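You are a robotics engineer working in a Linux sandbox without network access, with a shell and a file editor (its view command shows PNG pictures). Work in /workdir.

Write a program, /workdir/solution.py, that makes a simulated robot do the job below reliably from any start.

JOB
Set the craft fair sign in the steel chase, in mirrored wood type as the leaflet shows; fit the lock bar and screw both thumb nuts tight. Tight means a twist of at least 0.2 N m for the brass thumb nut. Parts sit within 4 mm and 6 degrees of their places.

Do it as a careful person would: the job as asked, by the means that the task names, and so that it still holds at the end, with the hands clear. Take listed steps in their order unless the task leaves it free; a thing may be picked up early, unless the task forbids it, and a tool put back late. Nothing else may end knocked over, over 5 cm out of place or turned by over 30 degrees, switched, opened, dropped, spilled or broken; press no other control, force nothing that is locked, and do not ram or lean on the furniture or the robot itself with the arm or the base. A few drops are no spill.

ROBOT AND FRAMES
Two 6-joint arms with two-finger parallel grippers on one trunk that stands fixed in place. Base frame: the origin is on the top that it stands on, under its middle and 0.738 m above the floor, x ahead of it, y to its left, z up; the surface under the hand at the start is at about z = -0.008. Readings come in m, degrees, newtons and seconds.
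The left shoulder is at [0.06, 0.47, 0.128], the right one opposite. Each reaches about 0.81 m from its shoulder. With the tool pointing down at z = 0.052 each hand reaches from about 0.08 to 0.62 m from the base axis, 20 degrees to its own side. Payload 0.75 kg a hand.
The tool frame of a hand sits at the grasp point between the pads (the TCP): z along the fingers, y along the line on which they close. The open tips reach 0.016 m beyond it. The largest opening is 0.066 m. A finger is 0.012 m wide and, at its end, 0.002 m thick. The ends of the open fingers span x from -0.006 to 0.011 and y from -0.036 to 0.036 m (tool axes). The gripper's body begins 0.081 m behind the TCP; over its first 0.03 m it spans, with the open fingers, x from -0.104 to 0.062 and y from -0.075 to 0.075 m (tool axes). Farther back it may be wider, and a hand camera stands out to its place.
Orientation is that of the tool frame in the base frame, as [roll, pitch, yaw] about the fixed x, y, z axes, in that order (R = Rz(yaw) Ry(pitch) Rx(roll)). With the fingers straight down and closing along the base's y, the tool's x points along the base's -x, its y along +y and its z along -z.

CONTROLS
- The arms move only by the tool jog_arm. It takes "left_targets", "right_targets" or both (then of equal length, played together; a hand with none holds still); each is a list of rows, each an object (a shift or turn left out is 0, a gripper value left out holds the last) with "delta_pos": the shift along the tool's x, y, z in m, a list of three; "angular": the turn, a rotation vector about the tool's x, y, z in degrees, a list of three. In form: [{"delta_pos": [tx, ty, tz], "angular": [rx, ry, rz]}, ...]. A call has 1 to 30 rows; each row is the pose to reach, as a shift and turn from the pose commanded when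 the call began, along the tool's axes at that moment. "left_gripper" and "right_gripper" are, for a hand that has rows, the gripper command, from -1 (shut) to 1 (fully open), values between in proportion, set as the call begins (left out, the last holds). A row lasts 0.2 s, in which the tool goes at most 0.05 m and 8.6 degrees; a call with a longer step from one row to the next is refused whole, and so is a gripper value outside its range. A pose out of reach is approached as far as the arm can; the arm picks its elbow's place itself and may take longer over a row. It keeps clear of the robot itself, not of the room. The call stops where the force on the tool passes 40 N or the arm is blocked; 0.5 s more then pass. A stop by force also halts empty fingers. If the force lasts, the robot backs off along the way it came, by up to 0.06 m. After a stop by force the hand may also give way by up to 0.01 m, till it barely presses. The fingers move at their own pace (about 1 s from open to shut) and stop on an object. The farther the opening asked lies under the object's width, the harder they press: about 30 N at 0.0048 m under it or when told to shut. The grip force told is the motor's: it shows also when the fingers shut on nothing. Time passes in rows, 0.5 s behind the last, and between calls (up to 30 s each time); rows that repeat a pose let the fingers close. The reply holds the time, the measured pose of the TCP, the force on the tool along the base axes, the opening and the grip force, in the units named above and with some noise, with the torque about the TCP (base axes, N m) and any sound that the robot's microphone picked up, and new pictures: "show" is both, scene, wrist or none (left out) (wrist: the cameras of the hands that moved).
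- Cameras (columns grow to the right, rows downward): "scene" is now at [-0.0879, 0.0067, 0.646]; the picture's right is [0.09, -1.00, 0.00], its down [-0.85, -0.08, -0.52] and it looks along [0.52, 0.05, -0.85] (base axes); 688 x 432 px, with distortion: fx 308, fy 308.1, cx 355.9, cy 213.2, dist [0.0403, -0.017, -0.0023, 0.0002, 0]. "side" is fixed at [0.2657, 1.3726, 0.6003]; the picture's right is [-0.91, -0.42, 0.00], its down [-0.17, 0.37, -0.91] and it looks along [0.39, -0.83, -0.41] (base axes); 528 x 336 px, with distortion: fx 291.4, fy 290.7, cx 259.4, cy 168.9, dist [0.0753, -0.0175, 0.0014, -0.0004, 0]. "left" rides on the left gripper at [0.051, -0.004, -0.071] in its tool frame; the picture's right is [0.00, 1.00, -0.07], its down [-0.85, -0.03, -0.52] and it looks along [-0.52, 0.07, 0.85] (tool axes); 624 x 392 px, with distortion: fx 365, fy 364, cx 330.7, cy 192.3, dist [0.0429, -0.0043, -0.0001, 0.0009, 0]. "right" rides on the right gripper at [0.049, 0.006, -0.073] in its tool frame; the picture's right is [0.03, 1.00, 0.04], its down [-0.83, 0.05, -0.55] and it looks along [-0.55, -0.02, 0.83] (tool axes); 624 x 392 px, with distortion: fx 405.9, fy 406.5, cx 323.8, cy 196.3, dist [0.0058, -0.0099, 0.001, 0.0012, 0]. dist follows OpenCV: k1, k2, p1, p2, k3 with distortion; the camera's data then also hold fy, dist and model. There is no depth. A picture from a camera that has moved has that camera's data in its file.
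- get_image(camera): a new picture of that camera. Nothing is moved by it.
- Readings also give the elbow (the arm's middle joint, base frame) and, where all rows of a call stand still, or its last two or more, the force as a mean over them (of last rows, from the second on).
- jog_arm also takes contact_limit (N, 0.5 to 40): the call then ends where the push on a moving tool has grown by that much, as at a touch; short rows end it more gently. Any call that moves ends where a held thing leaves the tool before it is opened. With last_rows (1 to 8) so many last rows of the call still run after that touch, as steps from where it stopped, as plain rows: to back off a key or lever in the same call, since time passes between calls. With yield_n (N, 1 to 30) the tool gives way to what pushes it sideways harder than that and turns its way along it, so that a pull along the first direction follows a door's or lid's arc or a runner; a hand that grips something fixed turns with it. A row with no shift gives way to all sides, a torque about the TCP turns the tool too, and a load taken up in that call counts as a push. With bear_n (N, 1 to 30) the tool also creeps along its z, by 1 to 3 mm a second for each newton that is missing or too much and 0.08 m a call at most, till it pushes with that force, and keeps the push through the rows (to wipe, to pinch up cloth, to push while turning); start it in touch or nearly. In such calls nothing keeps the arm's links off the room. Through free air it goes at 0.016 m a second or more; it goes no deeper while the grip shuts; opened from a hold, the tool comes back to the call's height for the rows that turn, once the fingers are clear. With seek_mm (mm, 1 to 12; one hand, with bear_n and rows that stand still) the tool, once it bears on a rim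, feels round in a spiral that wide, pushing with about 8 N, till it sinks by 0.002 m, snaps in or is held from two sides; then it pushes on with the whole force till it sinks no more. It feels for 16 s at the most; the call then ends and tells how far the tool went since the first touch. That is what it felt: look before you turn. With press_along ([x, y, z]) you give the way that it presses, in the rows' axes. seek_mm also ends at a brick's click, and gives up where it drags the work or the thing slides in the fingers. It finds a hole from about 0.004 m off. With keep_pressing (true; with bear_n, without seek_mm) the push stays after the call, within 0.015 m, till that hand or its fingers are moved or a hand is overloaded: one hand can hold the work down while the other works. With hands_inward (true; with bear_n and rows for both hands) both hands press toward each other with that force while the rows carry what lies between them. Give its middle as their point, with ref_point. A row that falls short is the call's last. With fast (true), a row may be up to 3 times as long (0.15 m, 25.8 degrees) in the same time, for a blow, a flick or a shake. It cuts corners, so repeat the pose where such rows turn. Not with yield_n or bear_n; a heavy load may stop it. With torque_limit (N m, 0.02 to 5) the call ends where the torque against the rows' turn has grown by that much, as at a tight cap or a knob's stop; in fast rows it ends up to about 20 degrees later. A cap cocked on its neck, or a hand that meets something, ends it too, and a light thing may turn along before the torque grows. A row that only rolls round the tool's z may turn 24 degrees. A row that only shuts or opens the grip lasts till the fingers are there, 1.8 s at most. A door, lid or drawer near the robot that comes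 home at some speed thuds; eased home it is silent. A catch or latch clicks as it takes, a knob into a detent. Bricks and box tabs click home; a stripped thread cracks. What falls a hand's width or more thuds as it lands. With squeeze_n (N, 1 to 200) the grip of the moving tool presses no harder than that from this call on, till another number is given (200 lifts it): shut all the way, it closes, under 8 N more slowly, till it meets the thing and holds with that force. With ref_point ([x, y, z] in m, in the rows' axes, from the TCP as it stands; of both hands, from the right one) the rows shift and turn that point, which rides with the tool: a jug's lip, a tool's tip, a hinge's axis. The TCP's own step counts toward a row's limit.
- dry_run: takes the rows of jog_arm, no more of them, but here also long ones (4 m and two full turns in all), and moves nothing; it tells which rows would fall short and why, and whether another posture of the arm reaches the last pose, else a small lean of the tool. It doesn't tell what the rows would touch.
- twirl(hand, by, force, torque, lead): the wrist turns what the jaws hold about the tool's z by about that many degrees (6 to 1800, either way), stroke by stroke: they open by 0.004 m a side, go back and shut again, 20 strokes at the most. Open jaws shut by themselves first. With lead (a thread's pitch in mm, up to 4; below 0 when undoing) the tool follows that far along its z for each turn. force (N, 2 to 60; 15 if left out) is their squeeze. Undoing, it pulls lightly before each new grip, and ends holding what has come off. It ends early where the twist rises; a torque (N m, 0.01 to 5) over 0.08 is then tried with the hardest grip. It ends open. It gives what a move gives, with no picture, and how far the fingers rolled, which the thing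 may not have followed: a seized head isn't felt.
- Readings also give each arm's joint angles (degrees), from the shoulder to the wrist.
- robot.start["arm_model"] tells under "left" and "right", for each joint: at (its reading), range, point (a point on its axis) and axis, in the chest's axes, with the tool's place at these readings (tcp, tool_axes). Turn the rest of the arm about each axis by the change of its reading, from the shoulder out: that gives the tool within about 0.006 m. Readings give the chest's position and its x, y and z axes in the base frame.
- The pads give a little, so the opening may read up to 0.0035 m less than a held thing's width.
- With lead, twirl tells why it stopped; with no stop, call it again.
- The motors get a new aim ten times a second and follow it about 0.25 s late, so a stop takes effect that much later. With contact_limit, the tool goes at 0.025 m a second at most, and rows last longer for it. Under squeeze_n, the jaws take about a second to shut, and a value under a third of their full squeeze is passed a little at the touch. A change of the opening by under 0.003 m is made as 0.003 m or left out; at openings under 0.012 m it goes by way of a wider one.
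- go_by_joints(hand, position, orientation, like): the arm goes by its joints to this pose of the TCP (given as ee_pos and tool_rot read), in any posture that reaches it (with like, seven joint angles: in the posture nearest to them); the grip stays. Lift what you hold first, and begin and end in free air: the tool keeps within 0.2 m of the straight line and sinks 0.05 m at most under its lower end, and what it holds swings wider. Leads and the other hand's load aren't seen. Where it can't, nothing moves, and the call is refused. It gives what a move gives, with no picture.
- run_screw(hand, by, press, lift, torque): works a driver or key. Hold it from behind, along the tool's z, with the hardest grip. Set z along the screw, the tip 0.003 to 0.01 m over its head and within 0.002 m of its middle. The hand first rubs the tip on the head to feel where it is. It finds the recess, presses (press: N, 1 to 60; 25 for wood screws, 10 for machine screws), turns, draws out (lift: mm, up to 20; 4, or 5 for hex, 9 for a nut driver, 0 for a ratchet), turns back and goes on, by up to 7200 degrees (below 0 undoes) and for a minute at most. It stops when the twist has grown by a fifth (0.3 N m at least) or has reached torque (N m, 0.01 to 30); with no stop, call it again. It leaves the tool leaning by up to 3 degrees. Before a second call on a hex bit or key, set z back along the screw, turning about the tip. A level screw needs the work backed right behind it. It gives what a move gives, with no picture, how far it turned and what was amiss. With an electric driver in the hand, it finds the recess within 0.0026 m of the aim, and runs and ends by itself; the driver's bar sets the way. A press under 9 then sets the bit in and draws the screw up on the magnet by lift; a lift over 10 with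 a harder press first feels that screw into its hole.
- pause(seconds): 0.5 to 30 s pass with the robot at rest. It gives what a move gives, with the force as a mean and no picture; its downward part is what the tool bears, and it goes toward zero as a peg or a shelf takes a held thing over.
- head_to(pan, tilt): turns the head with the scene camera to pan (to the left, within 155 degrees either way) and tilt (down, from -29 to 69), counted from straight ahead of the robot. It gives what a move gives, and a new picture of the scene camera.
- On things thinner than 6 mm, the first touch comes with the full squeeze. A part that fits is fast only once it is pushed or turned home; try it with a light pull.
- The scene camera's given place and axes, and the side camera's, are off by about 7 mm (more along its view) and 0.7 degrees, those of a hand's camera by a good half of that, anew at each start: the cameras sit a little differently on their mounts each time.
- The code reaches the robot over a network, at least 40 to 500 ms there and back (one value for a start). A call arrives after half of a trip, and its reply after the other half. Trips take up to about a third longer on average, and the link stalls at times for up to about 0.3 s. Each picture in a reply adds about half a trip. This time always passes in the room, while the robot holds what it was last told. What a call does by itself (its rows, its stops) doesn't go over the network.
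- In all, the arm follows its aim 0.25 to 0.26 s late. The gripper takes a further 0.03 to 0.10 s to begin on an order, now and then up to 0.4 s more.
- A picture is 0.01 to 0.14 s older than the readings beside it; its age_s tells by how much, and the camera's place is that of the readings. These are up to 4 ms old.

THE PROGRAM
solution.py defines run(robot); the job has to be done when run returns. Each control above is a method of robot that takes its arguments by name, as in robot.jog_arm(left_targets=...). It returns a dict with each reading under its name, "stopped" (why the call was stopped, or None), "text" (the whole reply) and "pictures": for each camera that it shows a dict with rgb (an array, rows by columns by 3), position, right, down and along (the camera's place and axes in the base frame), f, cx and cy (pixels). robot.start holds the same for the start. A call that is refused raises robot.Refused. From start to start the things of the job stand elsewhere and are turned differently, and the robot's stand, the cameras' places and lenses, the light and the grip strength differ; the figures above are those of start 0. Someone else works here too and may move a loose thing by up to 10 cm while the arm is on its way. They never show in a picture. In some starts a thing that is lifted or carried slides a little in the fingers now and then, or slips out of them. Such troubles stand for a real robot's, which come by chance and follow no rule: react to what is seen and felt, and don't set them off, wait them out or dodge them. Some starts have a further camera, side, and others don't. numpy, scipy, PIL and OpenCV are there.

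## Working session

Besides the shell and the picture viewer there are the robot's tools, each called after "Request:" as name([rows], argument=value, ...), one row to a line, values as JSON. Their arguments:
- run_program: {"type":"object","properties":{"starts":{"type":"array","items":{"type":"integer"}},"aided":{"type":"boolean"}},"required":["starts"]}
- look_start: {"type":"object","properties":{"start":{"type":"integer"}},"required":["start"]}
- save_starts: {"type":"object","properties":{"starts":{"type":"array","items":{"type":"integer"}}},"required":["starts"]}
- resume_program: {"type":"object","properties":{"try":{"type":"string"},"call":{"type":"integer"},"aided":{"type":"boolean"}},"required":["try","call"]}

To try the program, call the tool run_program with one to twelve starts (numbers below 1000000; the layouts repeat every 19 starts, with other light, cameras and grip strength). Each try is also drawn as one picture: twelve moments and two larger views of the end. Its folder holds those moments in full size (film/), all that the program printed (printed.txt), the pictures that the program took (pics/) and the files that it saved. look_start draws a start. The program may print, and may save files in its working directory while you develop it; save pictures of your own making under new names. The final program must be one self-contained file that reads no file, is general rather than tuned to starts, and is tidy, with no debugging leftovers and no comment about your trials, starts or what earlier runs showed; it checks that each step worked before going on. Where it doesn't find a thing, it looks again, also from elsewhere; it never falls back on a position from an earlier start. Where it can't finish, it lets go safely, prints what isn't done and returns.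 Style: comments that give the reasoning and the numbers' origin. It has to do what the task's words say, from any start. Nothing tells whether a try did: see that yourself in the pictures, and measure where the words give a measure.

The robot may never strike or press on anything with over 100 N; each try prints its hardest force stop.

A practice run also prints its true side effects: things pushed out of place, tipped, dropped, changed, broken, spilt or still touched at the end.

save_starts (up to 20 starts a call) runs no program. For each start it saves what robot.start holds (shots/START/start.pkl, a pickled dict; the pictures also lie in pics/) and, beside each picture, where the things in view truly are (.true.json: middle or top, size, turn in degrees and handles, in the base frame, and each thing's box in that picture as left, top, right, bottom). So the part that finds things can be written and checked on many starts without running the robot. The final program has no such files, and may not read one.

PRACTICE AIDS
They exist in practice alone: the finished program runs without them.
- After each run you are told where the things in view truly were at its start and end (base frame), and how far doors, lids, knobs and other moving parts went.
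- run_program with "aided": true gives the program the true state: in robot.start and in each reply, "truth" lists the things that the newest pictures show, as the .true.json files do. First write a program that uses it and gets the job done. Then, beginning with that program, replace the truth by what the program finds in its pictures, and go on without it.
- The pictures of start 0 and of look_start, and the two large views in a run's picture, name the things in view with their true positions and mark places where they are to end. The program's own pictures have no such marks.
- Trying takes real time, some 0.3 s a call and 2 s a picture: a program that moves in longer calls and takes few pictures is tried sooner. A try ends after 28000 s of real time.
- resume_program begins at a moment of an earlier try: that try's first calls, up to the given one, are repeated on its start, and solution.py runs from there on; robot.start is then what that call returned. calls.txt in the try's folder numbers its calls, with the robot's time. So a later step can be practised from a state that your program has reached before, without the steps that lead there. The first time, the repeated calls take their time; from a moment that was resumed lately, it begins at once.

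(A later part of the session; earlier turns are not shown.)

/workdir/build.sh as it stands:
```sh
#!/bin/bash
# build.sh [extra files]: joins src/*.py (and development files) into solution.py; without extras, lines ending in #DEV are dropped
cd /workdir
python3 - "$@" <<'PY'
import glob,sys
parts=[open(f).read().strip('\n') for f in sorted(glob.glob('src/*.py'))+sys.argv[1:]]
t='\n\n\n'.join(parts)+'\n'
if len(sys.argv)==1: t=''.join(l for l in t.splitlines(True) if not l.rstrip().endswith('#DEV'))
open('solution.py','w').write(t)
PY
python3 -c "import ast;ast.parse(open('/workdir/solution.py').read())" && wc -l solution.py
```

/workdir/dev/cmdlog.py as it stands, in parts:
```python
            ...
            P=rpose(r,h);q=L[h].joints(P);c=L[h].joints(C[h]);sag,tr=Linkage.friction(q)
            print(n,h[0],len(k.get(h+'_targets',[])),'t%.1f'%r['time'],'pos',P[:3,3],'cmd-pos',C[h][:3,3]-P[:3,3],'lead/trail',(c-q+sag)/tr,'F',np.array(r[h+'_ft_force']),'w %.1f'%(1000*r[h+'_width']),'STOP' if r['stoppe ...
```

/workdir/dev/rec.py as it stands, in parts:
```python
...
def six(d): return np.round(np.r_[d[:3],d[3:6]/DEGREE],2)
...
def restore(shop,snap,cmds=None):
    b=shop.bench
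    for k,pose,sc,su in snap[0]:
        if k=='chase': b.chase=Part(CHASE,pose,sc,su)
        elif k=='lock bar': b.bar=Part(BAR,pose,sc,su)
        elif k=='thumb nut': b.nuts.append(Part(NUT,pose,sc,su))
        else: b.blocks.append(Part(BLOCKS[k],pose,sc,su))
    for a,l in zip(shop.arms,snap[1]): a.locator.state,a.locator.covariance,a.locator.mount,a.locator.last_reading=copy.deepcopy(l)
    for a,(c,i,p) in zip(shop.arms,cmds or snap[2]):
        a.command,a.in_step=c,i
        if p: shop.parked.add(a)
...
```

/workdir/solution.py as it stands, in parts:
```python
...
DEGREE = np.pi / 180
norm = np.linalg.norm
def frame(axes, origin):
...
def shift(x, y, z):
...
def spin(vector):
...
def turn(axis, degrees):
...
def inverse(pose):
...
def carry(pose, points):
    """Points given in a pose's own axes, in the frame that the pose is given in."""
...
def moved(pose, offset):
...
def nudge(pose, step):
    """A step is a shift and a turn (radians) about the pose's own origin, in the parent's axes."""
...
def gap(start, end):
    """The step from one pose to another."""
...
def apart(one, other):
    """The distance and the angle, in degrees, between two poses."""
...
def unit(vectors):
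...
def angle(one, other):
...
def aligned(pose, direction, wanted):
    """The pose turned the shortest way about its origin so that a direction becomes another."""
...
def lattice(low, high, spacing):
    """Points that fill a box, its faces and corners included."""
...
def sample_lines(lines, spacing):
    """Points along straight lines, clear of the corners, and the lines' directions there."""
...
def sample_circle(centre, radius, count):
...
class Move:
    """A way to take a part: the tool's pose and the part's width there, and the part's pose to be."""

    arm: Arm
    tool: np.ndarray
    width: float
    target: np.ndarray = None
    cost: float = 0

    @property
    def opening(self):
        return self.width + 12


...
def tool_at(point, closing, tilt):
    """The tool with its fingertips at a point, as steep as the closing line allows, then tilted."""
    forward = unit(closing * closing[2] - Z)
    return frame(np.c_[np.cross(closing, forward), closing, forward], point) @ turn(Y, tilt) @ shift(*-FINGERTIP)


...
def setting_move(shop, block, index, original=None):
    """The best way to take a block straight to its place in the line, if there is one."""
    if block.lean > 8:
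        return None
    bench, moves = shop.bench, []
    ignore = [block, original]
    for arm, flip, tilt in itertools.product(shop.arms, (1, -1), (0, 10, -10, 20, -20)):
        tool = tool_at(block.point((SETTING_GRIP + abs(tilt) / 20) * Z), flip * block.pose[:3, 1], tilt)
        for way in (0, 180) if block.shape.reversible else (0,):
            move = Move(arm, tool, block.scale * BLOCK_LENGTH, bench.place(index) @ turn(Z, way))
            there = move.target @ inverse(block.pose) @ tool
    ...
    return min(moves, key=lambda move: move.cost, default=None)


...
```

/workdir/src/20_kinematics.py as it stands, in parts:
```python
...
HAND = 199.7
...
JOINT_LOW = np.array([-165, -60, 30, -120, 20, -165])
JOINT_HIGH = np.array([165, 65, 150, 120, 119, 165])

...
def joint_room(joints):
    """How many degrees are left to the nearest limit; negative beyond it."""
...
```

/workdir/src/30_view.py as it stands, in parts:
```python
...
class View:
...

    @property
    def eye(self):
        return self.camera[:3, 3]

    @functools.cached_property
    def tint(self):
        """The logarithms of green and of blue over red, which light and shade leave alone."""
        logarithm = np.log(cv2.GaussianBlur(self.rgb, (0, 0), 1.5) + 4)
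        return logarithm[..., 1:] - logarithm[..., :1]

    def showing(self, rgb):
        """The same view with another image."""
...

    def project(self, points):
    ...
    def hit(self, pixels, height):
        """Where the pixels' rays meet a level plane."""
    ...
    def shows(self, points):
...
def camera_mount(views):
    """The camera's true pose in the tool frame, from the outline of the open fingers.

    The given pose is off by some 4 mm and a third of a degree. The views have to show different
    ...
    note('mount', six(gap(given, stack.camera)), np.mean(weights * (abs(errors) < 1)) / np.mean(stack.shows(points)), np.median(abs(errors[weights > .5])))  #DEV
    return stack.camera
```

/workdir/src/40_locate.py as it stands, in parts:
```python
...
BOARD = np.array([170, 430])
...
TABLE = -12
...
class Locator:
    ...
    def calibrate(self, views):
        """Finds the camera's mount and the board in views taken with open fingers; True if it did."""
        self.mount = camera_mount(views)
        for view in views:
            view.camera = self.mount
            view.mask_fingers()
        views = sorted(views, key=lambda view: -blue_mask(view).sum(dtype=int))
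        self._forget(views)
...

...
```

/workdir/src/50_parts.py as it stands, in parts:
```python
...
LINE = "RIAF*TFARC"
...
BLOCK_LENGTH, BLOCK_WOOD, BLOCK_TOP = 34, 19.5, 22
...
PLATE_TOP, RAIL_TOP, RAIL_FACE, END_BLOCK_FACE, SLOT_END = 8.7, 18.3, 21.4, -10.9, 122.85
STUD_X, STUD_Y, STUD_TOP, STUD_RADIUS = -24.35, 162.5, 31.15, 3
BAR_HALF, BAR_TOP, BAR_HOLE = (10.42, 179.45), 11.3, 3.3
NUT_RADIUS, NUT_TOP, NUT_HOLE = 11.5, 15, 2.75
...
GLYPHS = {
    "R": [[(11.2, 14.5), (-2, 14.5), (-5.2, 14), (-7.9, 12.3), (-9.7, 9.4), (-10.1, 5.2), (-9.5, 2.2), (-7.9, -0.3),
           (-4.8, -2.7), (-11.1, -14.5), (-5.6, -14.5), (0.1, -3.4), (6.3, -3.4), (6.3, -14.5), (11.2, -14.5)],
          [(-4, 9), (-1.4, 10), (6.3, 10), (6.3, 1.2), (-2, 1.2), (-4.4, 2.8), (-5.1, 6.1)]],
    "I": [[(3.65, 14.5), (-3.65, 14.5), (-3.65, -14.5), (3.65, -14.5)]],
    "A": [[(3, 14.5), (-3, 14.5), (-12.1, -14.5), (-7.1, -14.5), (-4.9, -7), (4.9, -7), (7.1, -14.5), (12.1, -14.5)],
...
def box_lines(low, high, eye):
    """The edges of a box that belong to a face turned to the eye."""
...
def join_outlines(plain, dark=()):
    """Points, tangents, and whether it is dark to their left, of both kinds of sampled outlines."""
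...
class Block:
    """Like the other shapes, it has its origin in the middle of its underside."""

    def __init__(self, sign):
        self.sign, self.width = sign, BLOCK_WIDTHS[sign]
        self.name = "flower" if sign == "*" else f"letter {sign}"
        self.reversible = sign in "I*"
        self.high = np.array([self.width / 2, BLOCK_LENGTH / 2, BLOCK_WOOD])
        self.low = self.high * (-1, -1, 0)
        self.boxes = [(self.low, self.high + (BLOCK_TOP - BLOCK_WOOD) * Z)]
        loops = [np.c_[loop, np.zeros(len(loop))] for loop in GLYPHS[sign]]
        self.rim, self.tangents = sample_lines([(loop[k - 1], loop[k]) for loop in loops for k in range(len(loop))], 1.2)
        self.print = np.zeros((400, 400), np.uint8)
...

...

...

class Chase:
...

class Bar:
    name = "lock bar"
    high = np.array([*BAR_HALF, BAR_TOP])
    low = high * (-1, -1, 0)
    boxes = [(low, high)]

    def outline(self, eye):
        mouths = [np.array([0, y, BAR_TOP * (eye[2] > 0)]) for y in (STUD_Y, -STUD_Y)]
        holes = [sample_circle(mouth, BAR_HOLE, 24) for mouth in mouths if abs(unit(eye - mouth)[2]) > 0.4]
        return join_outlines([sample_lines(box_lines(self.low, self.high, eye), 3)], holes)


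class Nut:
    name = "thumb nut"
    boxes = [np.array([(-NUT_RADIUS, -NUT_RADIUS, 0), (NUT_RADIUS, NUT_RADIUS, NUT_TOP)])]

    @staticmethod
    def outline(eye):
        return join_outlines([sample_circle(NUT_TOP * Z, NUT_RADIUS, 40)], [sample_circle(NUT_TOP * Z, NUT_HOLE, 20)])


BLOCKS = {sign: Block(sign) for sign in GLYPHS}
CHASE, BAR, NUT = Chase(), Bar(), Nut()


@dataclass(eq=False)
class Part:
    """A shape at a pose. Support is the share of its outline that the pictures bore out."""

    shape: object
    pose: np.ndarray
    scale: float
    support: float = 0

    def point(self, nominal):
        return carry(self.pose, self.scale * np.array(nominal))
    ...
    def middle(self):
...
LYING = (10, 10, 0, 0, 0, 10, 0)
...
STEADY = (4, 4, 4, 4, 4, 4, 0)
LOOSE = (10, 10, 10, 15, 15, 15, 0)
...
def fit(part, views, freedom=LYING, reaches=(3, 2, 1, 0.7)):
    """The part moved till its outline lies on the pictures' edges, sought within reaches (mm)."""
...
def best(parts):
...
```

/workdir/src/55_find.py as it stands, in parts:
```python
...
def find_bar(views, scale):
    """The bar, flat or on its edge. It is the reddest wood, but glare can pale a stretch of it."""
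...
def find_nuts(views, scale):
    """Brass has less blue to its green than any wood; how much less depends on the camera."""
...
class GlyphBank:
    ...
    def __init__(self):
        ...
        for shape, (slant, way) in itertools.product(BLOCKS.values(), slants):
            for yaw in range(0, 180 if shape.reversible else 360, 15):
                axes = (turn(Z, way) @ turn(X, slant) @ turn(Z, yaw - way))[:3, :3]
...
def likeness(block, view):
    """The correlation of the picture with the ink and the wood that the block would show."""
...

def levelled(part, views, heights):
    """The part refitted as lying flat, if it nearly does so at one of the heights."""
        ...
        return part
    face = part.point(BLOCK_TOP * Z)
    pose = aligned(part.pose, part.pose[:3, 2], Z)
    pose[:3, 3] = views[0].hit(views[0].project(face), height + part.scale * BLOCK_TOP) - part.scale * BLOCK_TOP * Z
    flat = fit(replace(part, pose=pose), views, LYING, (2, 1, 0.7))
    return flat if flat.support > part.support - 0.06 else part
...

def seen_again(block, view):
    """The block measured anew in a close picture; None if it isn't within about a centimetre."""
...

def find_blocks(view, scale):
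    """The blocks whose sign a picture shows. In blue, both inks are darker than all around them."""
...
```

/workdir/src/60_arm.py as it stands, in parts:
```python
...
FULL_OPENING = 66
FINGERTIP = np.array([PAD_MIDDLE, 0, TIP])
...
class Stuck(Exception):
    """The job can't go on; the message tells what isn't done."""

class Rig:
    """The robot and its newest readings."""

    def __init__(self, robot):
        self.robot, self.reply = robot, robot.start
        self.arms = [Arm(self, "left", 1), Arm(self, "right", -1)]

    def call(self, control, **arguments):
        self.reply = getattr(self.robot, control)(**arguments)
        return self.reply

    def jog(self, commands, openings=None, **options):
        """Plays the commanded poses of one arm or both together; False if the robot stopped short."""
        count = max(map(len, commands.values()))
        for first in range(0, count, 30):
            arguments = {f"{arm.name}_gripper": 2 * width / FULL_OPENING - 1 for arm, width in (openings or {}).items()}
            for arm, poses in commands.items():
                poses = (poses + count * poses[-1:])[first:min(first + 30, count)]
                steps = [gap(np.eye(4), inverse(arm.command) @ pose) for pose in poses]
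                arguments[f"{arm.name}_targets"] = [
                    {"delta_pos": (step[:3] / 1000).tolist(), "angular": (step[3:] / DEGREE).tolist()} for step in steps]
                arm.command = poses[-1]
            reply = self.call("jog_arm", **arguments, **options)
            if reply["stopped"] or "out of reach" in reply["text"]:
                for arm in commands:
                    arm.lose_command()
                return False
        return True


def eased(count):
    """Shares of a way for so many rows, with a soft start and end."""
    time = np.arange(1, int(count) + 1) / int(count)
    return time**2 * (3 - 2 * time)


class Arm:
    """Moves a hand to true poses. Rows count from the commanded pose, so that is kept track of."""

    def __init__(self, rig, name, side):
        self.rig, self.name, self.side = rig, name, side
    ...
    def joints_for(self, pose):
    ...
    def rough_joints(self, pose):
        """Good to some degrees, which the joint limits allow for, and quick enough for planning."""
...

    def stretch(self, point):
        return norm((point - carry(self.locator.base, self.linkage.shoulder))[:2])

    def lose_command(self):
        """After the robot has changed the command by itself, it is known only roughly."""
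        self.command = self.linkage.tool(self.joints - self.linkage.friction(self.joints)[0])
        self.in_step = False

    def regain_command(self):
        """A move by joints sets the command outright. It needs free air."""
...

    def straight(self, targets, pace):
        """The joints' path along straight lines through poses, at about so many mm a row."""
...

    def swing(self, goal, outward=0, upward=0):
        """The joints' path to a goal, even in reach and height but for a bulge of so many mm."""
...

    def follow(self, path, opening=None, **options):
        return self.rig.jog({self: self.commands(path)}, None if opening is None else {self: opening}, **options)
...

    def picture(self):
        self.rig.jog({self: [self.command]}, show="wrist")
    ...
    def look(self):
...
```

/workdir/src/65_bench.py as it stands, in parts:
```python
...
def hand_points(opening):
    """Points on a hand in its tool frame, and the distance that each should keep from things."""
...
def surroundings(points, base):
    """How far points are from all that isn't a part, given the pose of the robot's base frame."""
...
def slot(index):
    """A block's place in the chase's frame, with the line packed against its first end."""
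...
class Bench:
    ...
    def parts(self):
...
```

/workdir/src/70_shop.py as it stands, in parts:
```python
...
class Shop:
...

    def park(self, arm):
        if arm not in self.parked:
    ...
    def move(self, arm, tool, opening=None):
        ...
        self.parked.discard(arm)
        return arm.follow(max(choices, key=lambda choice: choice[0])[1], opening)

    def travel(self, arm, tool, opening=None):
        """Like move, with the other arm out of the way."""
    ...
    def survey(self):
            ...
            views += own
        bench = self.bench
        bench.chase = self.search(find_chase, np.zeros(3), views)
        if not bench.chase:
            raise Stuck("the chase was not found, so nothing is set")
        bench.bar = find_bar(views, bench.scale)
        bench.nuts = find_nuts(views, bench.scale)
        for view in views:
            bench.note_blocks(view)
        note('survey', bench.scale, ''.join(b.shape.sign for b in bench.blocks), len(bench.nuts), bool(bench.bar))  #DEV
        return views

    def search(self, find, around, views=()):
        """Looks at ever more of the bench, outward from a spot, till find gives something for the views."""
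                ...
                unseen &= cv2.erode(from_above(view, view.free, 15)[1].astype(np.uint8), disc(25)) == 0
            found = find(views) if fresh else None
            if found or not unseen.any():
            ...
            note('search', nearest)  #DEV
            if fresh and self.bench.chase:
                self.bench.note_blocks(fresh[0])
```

View /workdir/v/a.png

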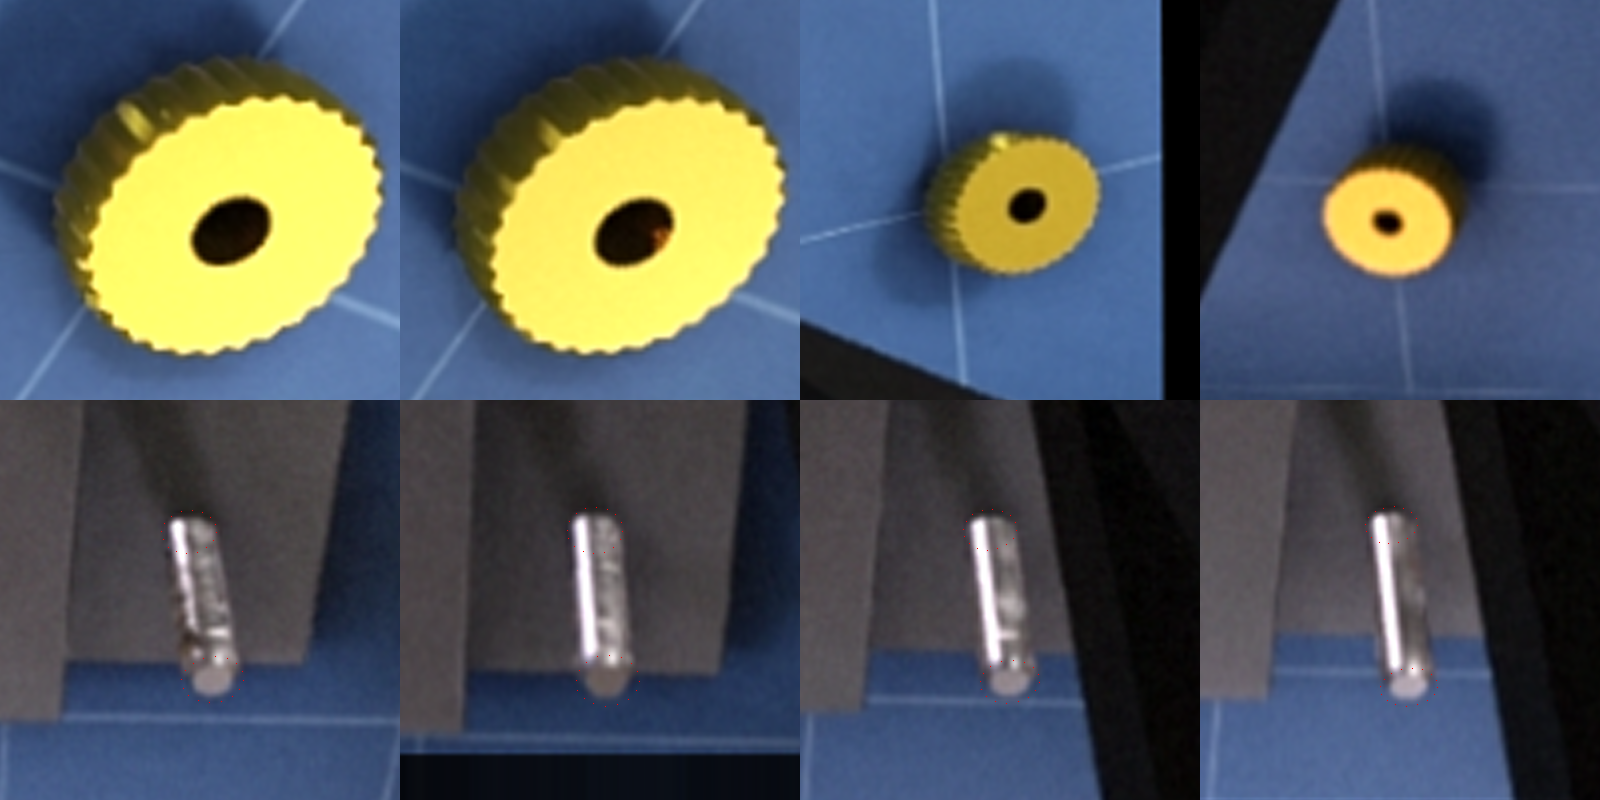

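```bash
cd /workdir && python3 - <<'E'
def sub(f,a,b):
    s=open(f).read(); assert s.count(a)==1,(f,a,s.count(a)); open(f,'w').write(s.replace(a,b))
def between(f,a,b,new):
    s=open(f).read(); i=s.index(a); j=s.index(b,i) if b else len(s); open(f,'w').write(s[:i]+new+s[j:])
open('dev/ed.py','w').write('''def sub(f,a,b):
    import glob;f=glob.glob(f'/workdir/src/{f}*')[0] if '/' not in f else f
    s=open(f).read(); assert s.count(a)==1,(f,a,s.count(a)); open(f,'w').write(s.replace(a,b))
def between(f,a,b,new):
    import glob;f=glob.glob(f'/workdir/src/{f}*')[0] if '/' not in f else f
    s=open(f).read(); i=s.index(a); j=s.index(b,i) if b else len(s); open(f,'w').write(s[:i]+new+s[j:])
''')
sub('src/20_kinematics.py','[165, 65, 150, 120','[165, 65, 165, 120')
sub('src/30_view.py','''    return stack.camera
''','''    return stack.camera if np.sum(weights * (abs(errors) < 1)) > 0.85 * np.sum(stack.shows(points)) else None
''')
sub('src/30_view.py','from the outline of the open fingers.\n','from the outline of the open fingers, if it fits.\n')
sub('src/40_locate.py','''        self.mount = camera_mount(views)
''','''        mount = camera_mount(views)
        if mount is None:
            return False
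        self.mount = mount
''')
f='src/60_arm.py'
between(f,'class Rig:','class Arm:','''class Rig:
    """The robot and its newest readings. Its moves are for one arm or for both together."""

    def __init__(self, robot):
        self.robot, self.reply = robot, robot.start
        self.arms = [Arm(self, "left", 1), Arm(self, "right", -1)]

    def call(self, control, **arguments):
        self.reply = getattr(self.robot, control)(**arguments)
        return self.reply

    def jog(self, commands, opening=None, **options):
        """Plays each arm's commanded poses; False if the robot stopped short."""
        count = max(map(len, commands.values()))
        for first in range(0, count, 30):
            arguments = {}
            for arm, poses in commands.items():
                poses = (poses + count * poses[-1:])[first:min(first + 30, count)]
                steps = [gap(np.eye(4), inverse(arm.command) @ pose) for pose in poses]
                arguments[f"{arm.name}_targets"] = [
                    {"delta_pos": (step[:3] / 1000).tolist(), "angular": (step[3:] / DEGREE).tolist()} for step in steps]
                if opening is not None:
                    arguments[f"{arm.name}_gripper"] = float(2 * opening / FULL_OPENING - 1)
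                arm.command = poses[-1]
            reply = self.call("jog_arm", **arguments, **options)
            if reply["stopped"] or "out of reach" in reply["text"]:
                for arm in commands:
                    arm.lose_command()
                return False
        return True

    def grip(self, arms, opening, **options):
        self.jog({arm: 2 * [arm.command] for arm in arms}, opening, **options)

    def glide(self, routes, pace=6, **options):
        """Moves each hand along straight lines through its true poses, at about so many mm a row."""
        routes = {arm: [arm.reading, *map(arm.locator.reading_for, poses)] for arm, poses in routes.items()}
        paths = {arm: [] for arm in routes}
        for legs in zip(*map(itertools.pairwise, routes.values())):
            shares = eased(3 + max(max(np.multiply(apart(*leg), (1, 3))) for leg in legs) / pace)
            for arm, (start, end) in zip(routes, legs):
                paths[arm] += [arm.linkage.joints(nudge(start, share * gap(start, end))) for share in shares]
        return self.jog({arm: arm.commands(path) for arm, path in paths.items()}, **options)

    def settle(self, targets, level=0.6, height=1.2):
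        """Brings the fingertips to within so many mm of where they are at the targets."""
        for _ in range(5):
            goals = {arm: arm.correction(target, level, height) for arm, target in targets.items()}
            commands = {arm: arm.commands([arm.joints_for(goal)]) for arm, goal in goals.items() if goal is not None}
            if not commands or not self.jog(commands):
                break


def eased(count):
    """Shares of a way for so many rows, with a soft start and end."""
    time = np.arange(1, int(count) + 1) / int(count)
    return time**2 * (3 - 2 * time)


''')
between(f,'    def lose_command','    def regain_command','''    def lose_command(self):
        """After a stop the robot commands the pose that it reads; after other changes, roughly so."""
        self.command, self.in_step = self.reading, False

''')
between(f,'    def straight','    def swing','')
between(f,'    def follow','    def picture','''    def correction(self, target, level, height):
        """The pose to aim at so that the fingertips get to their place; None if they are there.

        The joints stick and slip by a fifth of a degree, which is 2 mm from the shoulder but a
        third of that from the wrist. So the wrist takes up what is left.
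        """
        pose = self.pose
        tip, wrist = carry(pose, FINGERTIP), carry(pose, -HAND * Z)
        error = carry(target, FINGERTIP) - tip
        twist = gap(pose, target)[3:] @ pose[:3, 2] / DEGREE
        if norm(error[:2]) < level and abs(error[2]) < height and abs(twist) < 1:
            return None
        if norm(error[:2]) > 3.5 or abs(error @ pose[:3, 2]) > 0.9 * height:
            return target
        return aligned(pose @ shift(0, 0, -HAND), tip - wrist, tip + error - wrist) @ shift(0, 0, HAND) @ turn(Z, twist)

    def follow(self, path, **options):
        return self.rig.jog({self: self.commands(path)}, **options)

    def glide(self, *targets, **options):
        return self.rig.glide({self: targets}, **options)

''')
f='src/50_parts.py'
sub(f,'''    """Like the other shapes, it has its origin in the middle of its underside."""
''','''    """Like the other shapes, it has its origin in the middle of its underside.

    Grips are the lines along which the fingers may close, each with the width there. Let go at a
    lean of up to rights_itself degrees, a part falls flat: that is well short of its tipping point.
    """

    rights_itself = 22
''')
sub(f,'''        self.boxes = [(self.low, self.high + (BLOCK_TOP - BLOCK_WOOD) * Z)]
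''','''        self.boxes = [(self.low, self.high + (BLOCK_TOP - BLOCK_WOOD) * Z)]
        self.grips = (Y, BLOCK_LENGTH), (X, self.width)
''')
between(f,'class Bar:','@dataclass','''class Bar:
    """The bar, with its origin so far along it from its middle."""

    name = "lock bar"
    grips = (X, 2 * BAR_HALF[0]), (Z, BAR_TOP)
    rights_itself = 52

    def __init__(self, origin):
        self.low = np.array([-BAR_HALF[0], -BAR_HALF[1] - origin, 0])
        self.high = np.array([BAR_HALF[0], BAR_HALF[1] - origin, BAR_TOP])
        self.boxes = [(self.low, self.high)]
        self.holes = STUD_Y - origin, -STUD_Y - origin

    def outline(self, eye):
        mouths = [np.array([0, y, BAR_TOP * (eye[2] > 0)]) for y in self.holes]
        holes = [sample_circle(mouth, BAR_HOLE, 24) for mouth in mouths if abs(unit(eye - mouth)[2]) > 0.4]
        return join_outlines([sample_lines(box_lines(self.low, self.high, eye), 3)], holes)


class Nut:
    name = "thumb nut"
    boxes = [np.array([(-NUT_RADIUS, -NUT_RADIUS, 0), (NUT_RADIUS, NUT_RADIUS, NUT_TOP)])]
    grips = [(turn(Z, yaw)[:3, 0], 2 * NUT_RADIUS) for yaw in range(0, 180, 30)]
    rights_itself = 22

    @staticmethod
    def outline(eye):
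        return join_outlines([sample_circle(NUT_TOP * Z, NUT_RADIUS, 40)], [sample_circle(NUT_TOP * Z, NUT_HOLE, 20)])


BLOCKS = {sign: Block(sign) for sign in GLYPHS}
CHASE, BAR, BAR_END, NUT = Chase(), Bar(0), Bar(STUD_Y), Nut()


''')
sub(f,'''    @property
    def lean(self):''','''    @property
    def face(self):
        """The middle of its top."""
        return self.point(self.shape.boxes[0][1] * Z)

    def body(self, spacing=1000):
        """Points that fill its main box; just the corners if no spacing is given."""
        return self.point(lattice(*self.shape.boxes[0], spacing))

    @property
    def lean(self):''')
f='src/55_find.py'
between(f,'    face = part.point(BLOCK_TOP * Z)','    flat = fit(','''    pose, rise = aligned(part.pose, part.pose[:3, 2], Z), norm(part.face - part.pose[:3, 3])
    pose[:3, 3] = view.hit(view.project(part.face), height + rise) - rise * Z
''')
sub(f,'def levelled(part, views, heights)','def levelled(part, view, heights)')
sub(f,'flat = fit(replace(part, pose=pose), views, LYING','flat = fit(replace(part, pose=pose), [view], LYING')
between(f,'def seen_again','def find_blocks','''def seen_again(part, view):
    """The part measured anew in a close picture; None if it isn't within about a centimetre."""
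    legible = isinstance(part.shape, Block) and unit(view.eye - part.face) @ part.pose[:3, 2] > 0.6
    found = []
    for offset in (0 * X, *np.vstack([4 * np.eye(3), -4 * np.eye(3), 8 * np.eye(3), -8 * np.eye(3)])):
        guess = replace(part, pose=part.pose @ shift(*offset))
        guess = fit(fit(guess, [view], STEADY, (4, 3)), [view], LOOSE if legible else STEADY, (2, 1.5, 1, 0.7))
        if guess.support > 0.6 and (not legible or likeness(guess, view) > 0.7):
            found.append(guess)
            if guess.support > 0.78:
                break
    return best(found)


''')
f='src/65_bench.py'
between(f,'@dataclass\nclass Bench',None,'''class Lost(Exception):
    """Things aren't where they were thought to be, so the bench has to be looked over again."""


class Bench:
    """The parts where they were last seen."""

    def __init__(self):
        self.parts = []

    def of(self, *shapes):
        return [part for part in self.parts if part.shape in shapes]

    @property
    def blocks(self):
        return self.of(*BLOCKS.values())

    @property
    def chase(self):
        return self.of(CHASE)[0]

    @property
    def scale(self):
        return self.chase.scale

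    @property
    def floors(self):
        return TABLE, 0, self.scale * PLATE_TOP

    def in_chase(self, nominal):
        """The pose at a place of the chase, with the chase's axes."""
        return frame(self.chase.pose[:3, :3], self.chase.point(nominal))

    def place(self, index):
        """The pose of a block in the line: its top points to the rail."""
        return self.in_chase(slot(index)) @ turn(Z, -90)

    def off_place(self, block, index):
        """How far a block is from a place in the line: mm along the chase's axes, and degrees."""
        place = self.place(index)
        degrees = min(apart(place @ turn(Z, way), block.pose)[1] for way in block.shape.ways)
        return np.r_[gap(place, block.pose)[:3] @ self.chase.pose[:3, :3], degrees]

    def block_in(self, index):
        """The block that stands in a place of the line, if the right one does, near enough to be pushed home."""
        blocks = self.of(BLOCKS[LINE[index]])
        return next((block for block in blocks if (abs(self.off_place(block, index)) < (6, 6, 2, 10)).all()), None)

    def distance(self, points, base, ignore=()):
        near = [part for part in self.parts if part not in ignore and part.distance(points[0]) < 220]
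        return np.min([surroundings(points, base), *(part.distance(points) for part in near)], axis=0)

    def room(self, arm, tool, opening, ignore=()):
        """How many mm a hand has to spare at a pose."""
        points, margins = hand_points(round(opening))
        return (self.distance(carry(tool, points), arm.locator.base, ignore) - margins).min()

    def reachable(self, arm, tool, opening, ignore=(), room=0):
        return joint_room(arm.rough_joints(tool)) > 0 and self.room(arm, tool, opening, ignore) > room

    def note(self, part):
        """Takes a part in, in place of what was thought to lie on its spot."""
        self.parts = [other for other in self.parts if other.shape is CHASE or part.distance(other.middle) > 0] + [part]

    def strike(self, part):
        self.parts = [other for other in self.parts if other is not part]

    def note_blocks(self, view):
        """Takes in the blocks that a picture shows, and strikes those that it shows to be gone."""
        found = [levelled(block, view, self.floors) for block in find_blocks(view, self.scale)]
        for block in self.blocks:
            if unit(view.eye - block.face) @ block.pose[:3, 2] > 0.75 and view.shows(block.body(12)).all():
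                if all(norm(other.middle - block.middle) > 12 for other in found) and likeness(block, view) < 0.5:
                    self.strike(block)
        for block in found:
            # What is known may come from a closer look, so it stays if this picture agrees.
            if not any(likeness(known, view) > likeness(block, view) - 0.15 and norm(known.middle - block.middle) < 12
                       for known in self.of(block.shape)):
                self.note(block)

    def recheck(self, part, view):
        """Measures a part anew in a close picture. If it isn't where it was, it is struck."""
        reach = norm(part.middle - view.eye)
        in_front = [block for block in self.blocks if block is not part and norm(block.middle - view.eye) < reach]
        view = without(view, in_front, 0)
        found = seen_again(part, view)
        self.strike(part)
        if found:
            part.pose = levelled(found, view, self.floors).pose
            self.note(part)
        return bool(found)

    def recheck_chase(self, view, *held):
        """Measures the chase anew in a close picture; what stands in it goes along."""
        chase = self.chase
        view = without(view, [part for part in (*self.parts, *held) if part is not chase], 2)
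        found = fit(chase, [view], (1.5, 1.5, 0, 0, 0, 0.2, 0))
        note('  chase', six(gap(chase.pose, found.pose))[[0, 1, 5]], found.support, len(found.outline(view)[0]))  #DEV
        if found.support > 0.5:
            change = found.pose @ inverse(chase.pose)
            for part in [part for part in self.parts if chase.distance(part.pose[:3, 3]) < 3]:
                part.pose = change @ part.pose
        elif found.support < 0.25 and len(chase.outline(view)[0]) > 40:
            raise Lost


def without(view, parts, margin):
    """The view with some parts, and a margin in mm round them, taken out of its free area."""
    view = copy.copy(view)
    view.free = view.free.copy()
    for part in parts:
        low, high = part.shape.boxes[0]
        points = part.point(lattice(low - margin, high + margin, 40))
        points = points[(points - view.eye) @ view.camera[:3, 2] > 20]
        if len(points):
            cv2.fillConvexPoly(view.free, cv2.convexHull(view.project(points).astype(np.int32)), 0)
    return view
''')
sub('src/50_parts.py','''        self.reversible = sign in "I*"
''','''        self.ways = (0, 180) if sign in "I*" else (0,)
''')
sub('src/55_find.py','range(0, 180 if shape.reversible else 360, 15)','range(0, 360 // len(shape.ways), 15)')
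f='src/70_shop.py'
sub(f,'[1], opening)','[1], opening=opening)')
between(f,'        bench = self.bench\n        bench.chase','    def search','''        bench = self.bench
        chase = self.search(find_chase, np.zeros(3), views)
        if not chase:
            raise Stuck("the chase was not found, so nothing is set")
        bench.parts = list(filter(None, [chase, find_bar(views, chase.scale), *find_nuts(views, chase.scale)]))
        for view in views:
            bench.note_blocks(view)
        note('survey', bench.scale, ''.join(b.shape.sign for b in bench.blocks), len(bench.of(NUT)), len(bench.of(BAR)))  #DEV
        return views

''')
sub(f,'if fresh and self.bench.chase:','if fresh and self.bench.of(CHASE):')
sub('dev/rec.py','''        if k=='chase': b.chase=Part(CHASE,pose,sc,su)
        elif k=='lock bar': b.bar=Part(BAR,pose,sc,su)
        elif k=='thumb nut': b.nuts.append(Part(NUT,pose,sc,su))
        else: b.blocks.append(Part(BLOCKS[k],pose,sc,su))
''','''        b.parts.append(Part({'chase':CHASE,'lock bar':BAR,'thumb nut':NUT,**BLOCKS}[k],pose.copy(),sc,su))
''')
E
python3 --version
cat > src/72_handle.py <<'E'
# ------------------------------------------------------------------------------------------------
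# Taking parts and putting them down
# ------------------------------------------------------------------------------------------------

# Tilted by more than this, the gripper's body would come down to the bench.
MOST_TILT = 38


@dataclass
class Move:
    """A way to take a part: the tool's pose and the part's width there, and the part's pose to be."""

    arm: Arm
    part: Part
    tool: np.ndarray
    width: float
    target: np.ndarray = None
    final: bool = True

    def __post_init__(self):
        # The part's pose in the tool frame: as planned at first, later as seen.
        self.grip = inverse(self.tool) @ self.part.pose
        self.opening = self.width + 12

    def there(self, offset=0):
        """The tool's pose that holds the part at its target, or shifted from it."""
        return moved(self.target, offset) @ inverse(self.grip)

    @property
    def error(self):
        """How far the held part is from its target."""
        return gap(self.target, self.arm.pose @ self.grip)[:3]

    @property
    def holds(self):
        # The pads give by up to 3.5 mm.
        return -4.5 < self.arm.opening - self.width < 1.5

    def possible(self, bench, tool, ignore=()):
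        return all(bench.reachable(self.arm, pose, self.opening, [self.part, *ignore], 0.5) for pose in (tool, above(tool)))

    @property
    def cost(self):
        """Tilt is bad, and so are joints near their limits and, a little, a long way to the part."""
        joints = [self.arm.rough_joints(tool) for tool in (self.tool, self.there())]
        cramped = max(0, 12 - min(map(joint_room, joints)))
        return angle(self.tool[:3, 2], -Z) + cramped + abs(joints[0] - self.arm.joints).max() / 60


def above(tool):
    """Lifted to where a held part passes 10 mm or more over the type and the studs."""
    return moved(tool, max(42, 76 - tool[2, 3]) * Z)


def tool_at(point, closing, tilt):
    """The tool with its fingertips at a point, as steep as the closing line allows, then tilted."""
    forward = unit(closing * closing[2] - Z)
    return frame(np.c_[np.cross(closing, forward), closing, forward], point) @ turn(Y, tilt) @ shift(*-FINGERTIP)


def resting(part, axes, spot):
    """The part with these axes on the bench, its middle over a spot."""
    posed = replace(part, pose=frame(axes, 0))
    return replace(part, pose=frame(axes, spot - (*posed.middle[:2], posed.body()[:, 2].min())))


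def free_spots(bench, part):
    spots = lattice(np.r_[30 - BOARD, 0], np.r_[BOARD - 30, 0], 15)
    return spots[np.min([other.distance(spots + 5 * Z) for other in bench.parts if other is not part], axis=0) > 40]


def rightings(bench, arms, part):
    """Ways to take a part, the easiest first, each with the axes at which to let go of it.

    A part that lies face down gets as far as its side.
    """
    ways = []
    tilts = np.linspace(-MOST_TILT, MOST_TILT, 7)
    for arm, (line, width), flip, tilt in itertools.product(arms, part.shape.grips, (1, -1), tilts):
        closing = flip * part.pose[:3, :3] @ line
        if abs(closing[2]) > 0.75:
            continue
        move = Move(arm, part, tool_at(part.middle, closing, tilt) @ shift(0, 0, 2), part.scale * width, final=False)
        if not move.possible(bench, move.tool):
            continue
        back, across = -move.tool[:3, 2], np.cross(closing, part.pose[:3, 2])
        for up in (across, -across) if part.lean > 120 else (part.pose[:3, 2],):
            short = max(0, angle(back, up) - MOST_TILT - 0.5)
            if short < part.shape.rights_itself:
                up = spin(unit(np.cross(up, back)) * short * DEGREE) @ up
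                cost = max(angle(back, Z), angle(back, up)) + 2 * short + replace(move, target=part.pose).cost / 2
                ways.append((cost, move, aligned(part.pose, up, Z)[:3, :3]))
    return [way[1:] for way in sorted(ways, key=lambda way: way[0])]


def staging_move(shop, part, goal, onward):
    """A way to put a part down face up on a free spot, from where onward has a move for it.

    That rights a part that leans or lies on its side, and hands one over to the other arm.
    """
    bench, spots = shop.bench, free_spots(shop.bench, part)
    fetcher = min(shop.arms, key=lambda arm: arm.stretch(goal))
    rest = copy.copy(bench)
    rest.strike(part)
    for move, axes in rightings(bench, shop.arms, part):
        # A good spot is near the way, and from 250 to 510 mm before the shoulders of both arms.
        costs = norm(spots - goal, axis=1) + 1.2 * norm(spots - part.middle, axis=1)
        costs += sum(np.maximum(abs(arm.stretch(spots) - 380) - 130, 0) ** 2 / 8 for arm in (move.arm, fetcher))
        for yaw, spot in itertools.product(sorted(range(-180, 180, 30), key=abs), spots[np.argsort(costs)[:48:3]]):
            lain = resting(part, spin(Z * yaw * DEGREE) @ axes, spot)
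            move.target, body = lain.pose, lain.body(20)
            if (abs(body[:, :2]) < BOARD).all() and all(other.distance(body).min() > 15 for other in rest.parts):
                flat = resting(part, aligned(lain.pose, lain.pose[:3, 2], Z)[:3, :3], spot)
                if move.possible(rest, move.there()) and (lain.lean > 60 or onward(rest, flat)):
                    return move
    raise Stuck(f"no hand can take the {part.shape.name} where it lies")


def approach(shop, part, plan):
    """Brings a hand over a part and gives the move planned from a close look; None if it is gone."""
    move = plan(part)
    for _ in range(4):
        arm = move.arm
        note('move', part.shape.name, part.middle.round(), round(part.lean), arm.name, move.final, move.target[:3, 3].round(), 'tilt', round(angle(move.tool[:3, 2], -Z)), round(angle(move.there()[:3, 2], -Z)))  #DEV
        shop.travel(arm, above(move.tool), FULL_OPENING)
        if not shop.bench.recheck(part, arm.look()):
            note('  GONE')  #DEV
            return None
        move = plan(part)
        if move.arm is arm and max(apart(arm.pose, above(move.tool))) < 16:
            return move
    return None


def take(shop, *moves):
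    """Grips a part with one hand or both; False, with the hands lifted again, if that fails."""
    rig, arms = shop.rig, [move.arm for move in moves]
    rig.grip(arms, moves[0].opening)
    down = rig.glide({move.arm: [move.tool @ shift(0, 0, -18), move.tool] for move in moves})
    note('  down', *[six(gap(m.tool, m.arm.pose))[:3] for m in moves])  #DEV
    # A hand that stays some mm short has come down on something.
    if down and all(apart(move.arm.pose, move.tool)[0] < 4 for move in moves):
        rig.settle({move.arm: move.tool for move in moves}, 1.2)
        rig.grip(arms, 0)
        note('  shut', *[(round(m.arm.opening - m.width, 1), six(gap(m.tool, m.arm.pose))[:3]) for m in moves])  #DEV
        if all(move.holds for move in moves):
            return True
    note('  MISSED')  #DEV
    let_go(shop, *moves)
    return False


def let_go(shop, *moves):
    shop.rig.grip([move.arm for move in moves], moves[0].opening)
    shop.rig.glide({move.arm: [move.arm.pose @ shift(0, 0, -18), above(move.arm.pose)] for move in moves}, 8)


def check_grip(move):
    """Measures how the part sits in the fingers. Gives the picture, or None if the part isn't there."""
    if not move.holds:
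        note('  SLIPPED OUT', move.arm.opening)  #DEV
        return None
    view = move.arm.look()
    held = seen_again(replace(move.part, pose=move.arm.pose @ move.grip), view)
    note('  held', held and six(gap(move.grip, inverse(move.arm.pose) @ held.pose)), held and held.support)  #DEV
    if not held:
        return None
    move.part.pose, move.grip = held.pose, inverse(move.arm.pose) @ held.pose
    return view


def put_away(shop, move):
    """Gives up a move. What may still be in the fingers is let go just over the nearest free spot."""
    arm = move.arm
    shop.bench.strike(move.part)
    if arm.opening > 5:
        note('  PUT AWAY')  #DEV
        spots = free_spots(shop.bench, move.part)
        for spot in spots[np.argsort(norm(spots - arm.pose[:3, 3], axis=1))]:
            move.target = resting(move.part, (arm.pose @ move.grip)[:3, :3], spot + 2 * Z).pose
            if move.possible(shop.bench, move.there()):
                shop.travel(arm, above(move.there()))
                arm.glide(move.there(), pace=4)
                break
        let_go(shop, move)


def bring(shop, move):
    """Carries the gripped part to above its target; False if it got out of hand on the way."""
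    move.arm.glide(above(move.tool), pace=8)
    shop.bench.strike(move.part)
    if move.holds:
        shop.travel(move.arm, above(move.there()))
    view = check_grip(move)
    if view is None:
        put_away(shop, move)
    elif move.final:
        shop.bench.recheck_chase(view, move.part)
    return view is not None


def release(shop, move):
    """Lets go of a part at its target and looks where it has come to lie."""
    let_go(shop, move)
    part, view = move.part, move.arm.look()
    part.pose = move.target
    if move.final:
        shop.bench.recheck_chase(view, part)
    else:
        upright = max((*part.pose[:3, :3].T, *-part.pose[:3, :3].T), key=lambda axis: axis[2])
        part.pose = resting(part, aligned(part.pose, upright, Z)[:3, :3], part.middle * (1, 1, 0)).pose
    found = shop.bench.recheck(part, view)
    note('  placed', found, six(gap(move.target, part.pose)))  #DEV


def stage(shop, move):
    if take(shop, move) and bring(shop, move):
        move.arm.glide(move.there(0.5 * Z), pace=4)
        release(shop, move)
E
cat > src/75_type.py <<'E'
# ------------------------------------------------------------------------------------------------
# Setting the type
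# ------------------------------------------------------------------------------------------------

# A block is taken by its ends, with the fingertips this high up it: in the chase they are then
# 3.4 mm above the rail.
SETTING_GRIP = 13
# A hand stops up to 2 mm off its aim. So a block comes down this far from the rail and from its
# neighbour, and is then pushed as far beyond them; the arm gives by a mm for each newton.
PLAY = 3.5


def setting_move(bench, arms, block, index):
    """The best way to take a block straight to its place in the line, if there is one."""
    if block.lean > 8:
        return None
    moves = []
    for arm, flip, tilt, way in itertools.product(arms, (1, -1), (0, 10, -10, 20, -20), block.shape.ways):
        tool = tool_at(block.point((SETTING_GRIP + abs(tilt) / 20) * Z), flip * block.pose[:3, 1], tilt)
        moves.append(Move(arm, block, tool, block.scale * BLOCK_LENGTH, bench.place(index) @ turn(Z, way)))
    if bench.block_in(index) is block:
        moves = [move for move in moves if apart(block.pose, move.target)[1] < 90]
    # With the camera over the free end of the line, the block shows better.
    moves.sort(key=lambda move: move.cost + (move.there()[:3, 0] @ bench.chase.pose[:3, 1] > 0))
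    line = [bench.block_in(other) for other in range(len(LINE))]
    return next((move for move in moves if move.possible(bench, move.tool, line) and move.possible(bench, move.there(), line)), None)


def over_place(bench, move, *offset):
    """The tool's pose for the block at an offset in the chase's axes, the fingers clear of the rail."""
    tips = carry(move.there(), hand_points(round(move.width))[0])[:, 2].min()
    return move.there(bench.chase.pose[:3, :3] @ offset + max(0, bench.scale * RAIL_TOP + 1.5 - tips - offset[2]) * Z)


def lower_block(shop, move, index):
    """Lowers the held block into the chase; False if it comes down on something."""
    arm, bench = move.arm, shop.bench
    pose = functools.partial(over_place, bench, move)
    neighbour = bench.block_in(index - 1) if index else None
    along = -PLAY + (min(0, bench.off_place(neighbour, index - 1)[1]) if neighbour else 0)
    arm.glide(pose(-PLAY, along, BLOCK_TOP + 5))
    shop.rig.settle({arm: pose(-PLAY, along, BLOCK_TOP + 5)}, 1.2, 3)
    if index == len(LINE) - 1:
        # The last gap has under 3 mm of play. Still above the end block, the block presses the
        # line together, and then slides down along its neighbour.
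        height = RAIL_TOP - PLATE_TOP + 3.5
        arm.glide(pose(-PLAY, along, height), pose(-PLAY, PLAY, height), pace=2.5)
        along = 0.5
    arm.glide(pose(-PLAY, along, 2), pace=3)
    note('  low', move.error @ bench.chase.pose[:3, :3])  #DEV
    return move.holds and gap(pose(-PLAY, along, 2), arm.pose)[2] < 3.5


def push_home(shop, move, index):
    """Slides the held block against its neighbour, then against the rail, and sets it down."""
    pose = functools.partial(over_place, shop.bench, move)
    if index < len(LINE) - 1:
        move.arm.glide(pose(-1, PLAY, 1.5), pose(PLAY, 1, 1.5), pose(PLAY, 1, -0.5), pace=2.5)
    else:
        move.arm.glide(pose(PLAY, -1.3, 1.5), pose(PLAY, -1.3, -0.5), pace=2.5)
    note('  home', move.error @ shop.bench.chase.pose[:3, :3], shop.rig.reply[move.arm.name + '_ft_force'])  #DEV


def snug(bench, index):
    """Whether a place has its block, with no corner in the way of the bar, which has 1.3 mm to spare."""
    block = bench.block_in(index)
    if not block:
        return False
    toward_rail, along, _, degrees = bench.off_place(block, index)
    return toward_rail - block.shape.width / 2 * degrees * DEGREE > -1 and along > -3.5 and degrees < 3


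def move_block(shop, block, index):
    """Takes a block one step toward its place in the line."""
    bench = shop.bench

    def direct(on, part):
        return setting_move(on, shop.arms, part, index)

    move = approach(shop, block, lambda part: direct(bench, part) or staging_move(shop, part, bench.place(index)[:3, 3], direct))
    if move and not move.final:
        stage(shop, move)
    elif move and take(shop, move):
        if bench.block_in(index) is not block:
            if not bring(shop, move):
                return
            move.target[:3, 3] = bench.place(index)[:3, 3]
            if not lower_block(shop, move, index):
                note('  BLOCKED')  #DEV
                move.arm.glide(above(move.there()))
                put_away(shop, move)
                return
        push_home(shop, move, index)
        release(shop, move)
        note('  off', index, bench.off_place(block, index))  #DEV


def set_line(shop):
    bench = shop.bench
    for _ in range(30):
        index = next((index for index in range(len(LINE)) if not snug(bench, index)), None)
        if index is None:
            return
        shape, place = BLOCKS[LINE[index]], bench.place(index)[:3, 3]
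        if not shop.search(lambda views: len(bench.of(shape)) >= LINE.count(shape.sign), shop.last_spot):
            raise Stuck(f"the {shape.name} was not found")
        line = [bench.block_in(other) for other in range(len(LINE))]
        loose = [block for block in bench.of(shape) if block not in line]
        move_block(shop, line[index] or min(loose, key=lambda block: norm(block.middle - place)), index)
E
python3 - <<'E'
exec(open('/workdir/dev/ed.py').read())
sub('60','''    def stretch(self, point):
        return norm((point - carry(self.locator.base, self.linkage.shoulder))[:2])''','''    def stretch(self, points):
        return norm((points - carry(self.locator.base, self.linkage.shoulder))[..., :2], axis=-1)''')
sub('70','''    def park(self, arm):''','''    @property
    def last_spot(self):
        """Where the hand that is at work is."""
        return min((arm.pose[:3, 3] for arm in self.arms), key=lambda spot: spot[2])

    def park(self, arm):''')
sub('70','found = find(views) if fresh else None','found = find(views)')
E
./build.sh dev/rec.py; echo "CALL_LIMIT=330" >> solution.py
```

```text
Python 3.13.15
1926 solution.py
```

Request:
run_program(starts=[4], aided=true)

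```text
start 4: the program ran to its end; ended at 157 s after 61 calls; force stops 0; side effects: none; picture: runs/011_start4/film.png
truly, at the start (base frame, m): steel type chase middle [0.317, 0.069, 0.018], turned -91.0 degrees; letter r block middle [0.304, 0.354, 0.014], turned -48.0 degrees; letter i block middle [0.23, 0.475, 0.014], turned -144.0 degrees; letter a block middle [0.302, -0.167, 0.014], turned -71.0 degrees; letter f block middle [0.397, 0.376, 0.014], turned -174.0 degrees; flower block middle [0.399, -0.156, 0.014], turned -19.0 degrees; letter t block middle [0.236, 0.283, 0.014], turned -80.0 degrees; letter f block middle [0.28, -0.258, 0.014], turned 0.0 degrees; letter a block middle [0.297, 0.47, 0.014], turned -75.0 degrees; letter r block middle [0.377, -0.255, 0.014], turned 78.0 degrees; letter c block middle [0.325, -0.322, 0.014], turned 92.0 degrees; lock bar middle [0.218, -0.019, 0.008], turned -91.0 degrees; brass thumb nut middle [0.501, 0.189, 0.01], turned 70.0 degrees; brass thumb nut middle [0.46, 0.021, 0.01], turned 100.0 degrees; blue work board middle [0.361, 0.068, -0.003], turned -91.0 degrees; typesetting leaflet middle [0.66, 0.023, 0.123], turned -92.0 degrees
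truly, at the end (base frame, m): steel type chase middle [0.317, 0.069, 0.018], turned -91.0 degrees; letter r block middle [0.323, 0.178, 0.023], turned -91.0 degrees; letter i block middle [0.23, 0.475, 0.014], turned -144.0 degrees; letter a block middle [0.302, -0.167, 0.014], turned -71.0 degrees; letter f block middle [0.397, 0.376, 0.014], turned -174.0 degrees; flower block middle [0.399, -0.156, 0.014], turned -19.0 degrees; letter t block middle [0.236, 0.283, 0.014], turned -80.0 degrees; letter f block middle [0.28, -0.258, 0.014], turned 0.0 degrees; letter a block middle [0.297, 0.47, 0.014], turned -75.0 degrees; letter r block middle [0.377, -0.255, 0.014], turned 78.0 degrees; letter c block middle [0.325, -0.322, 0.014], turned 92.0 degrees; lock bar middle [0.218, -0.019, 0.008], turned -91.0 degrees; brass thumb nut middle [0.501, 0.189, 0.01], turned 70.0 degrees; brass thumb nut middle [0.46, 0.021, 0.01], turned 100.0 degrees; purple t-shirt middle [0.324, -0.495, 0.023], its own corners (two of the hem, then the upper outer ends) [[0.237, -0.502, -0.008], [0.311, -0.49, -0.008], [0.369, -0.595, -0.008], [0.266, -0.419, -0.008]], the middle of its top edge [0.411, -0.523, -0.008], 21% lying open; blue work board middle [0.361, 0.068, -0.003], turned -91.0 degrees
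Not done: no hand can take the letter I where it lies
```

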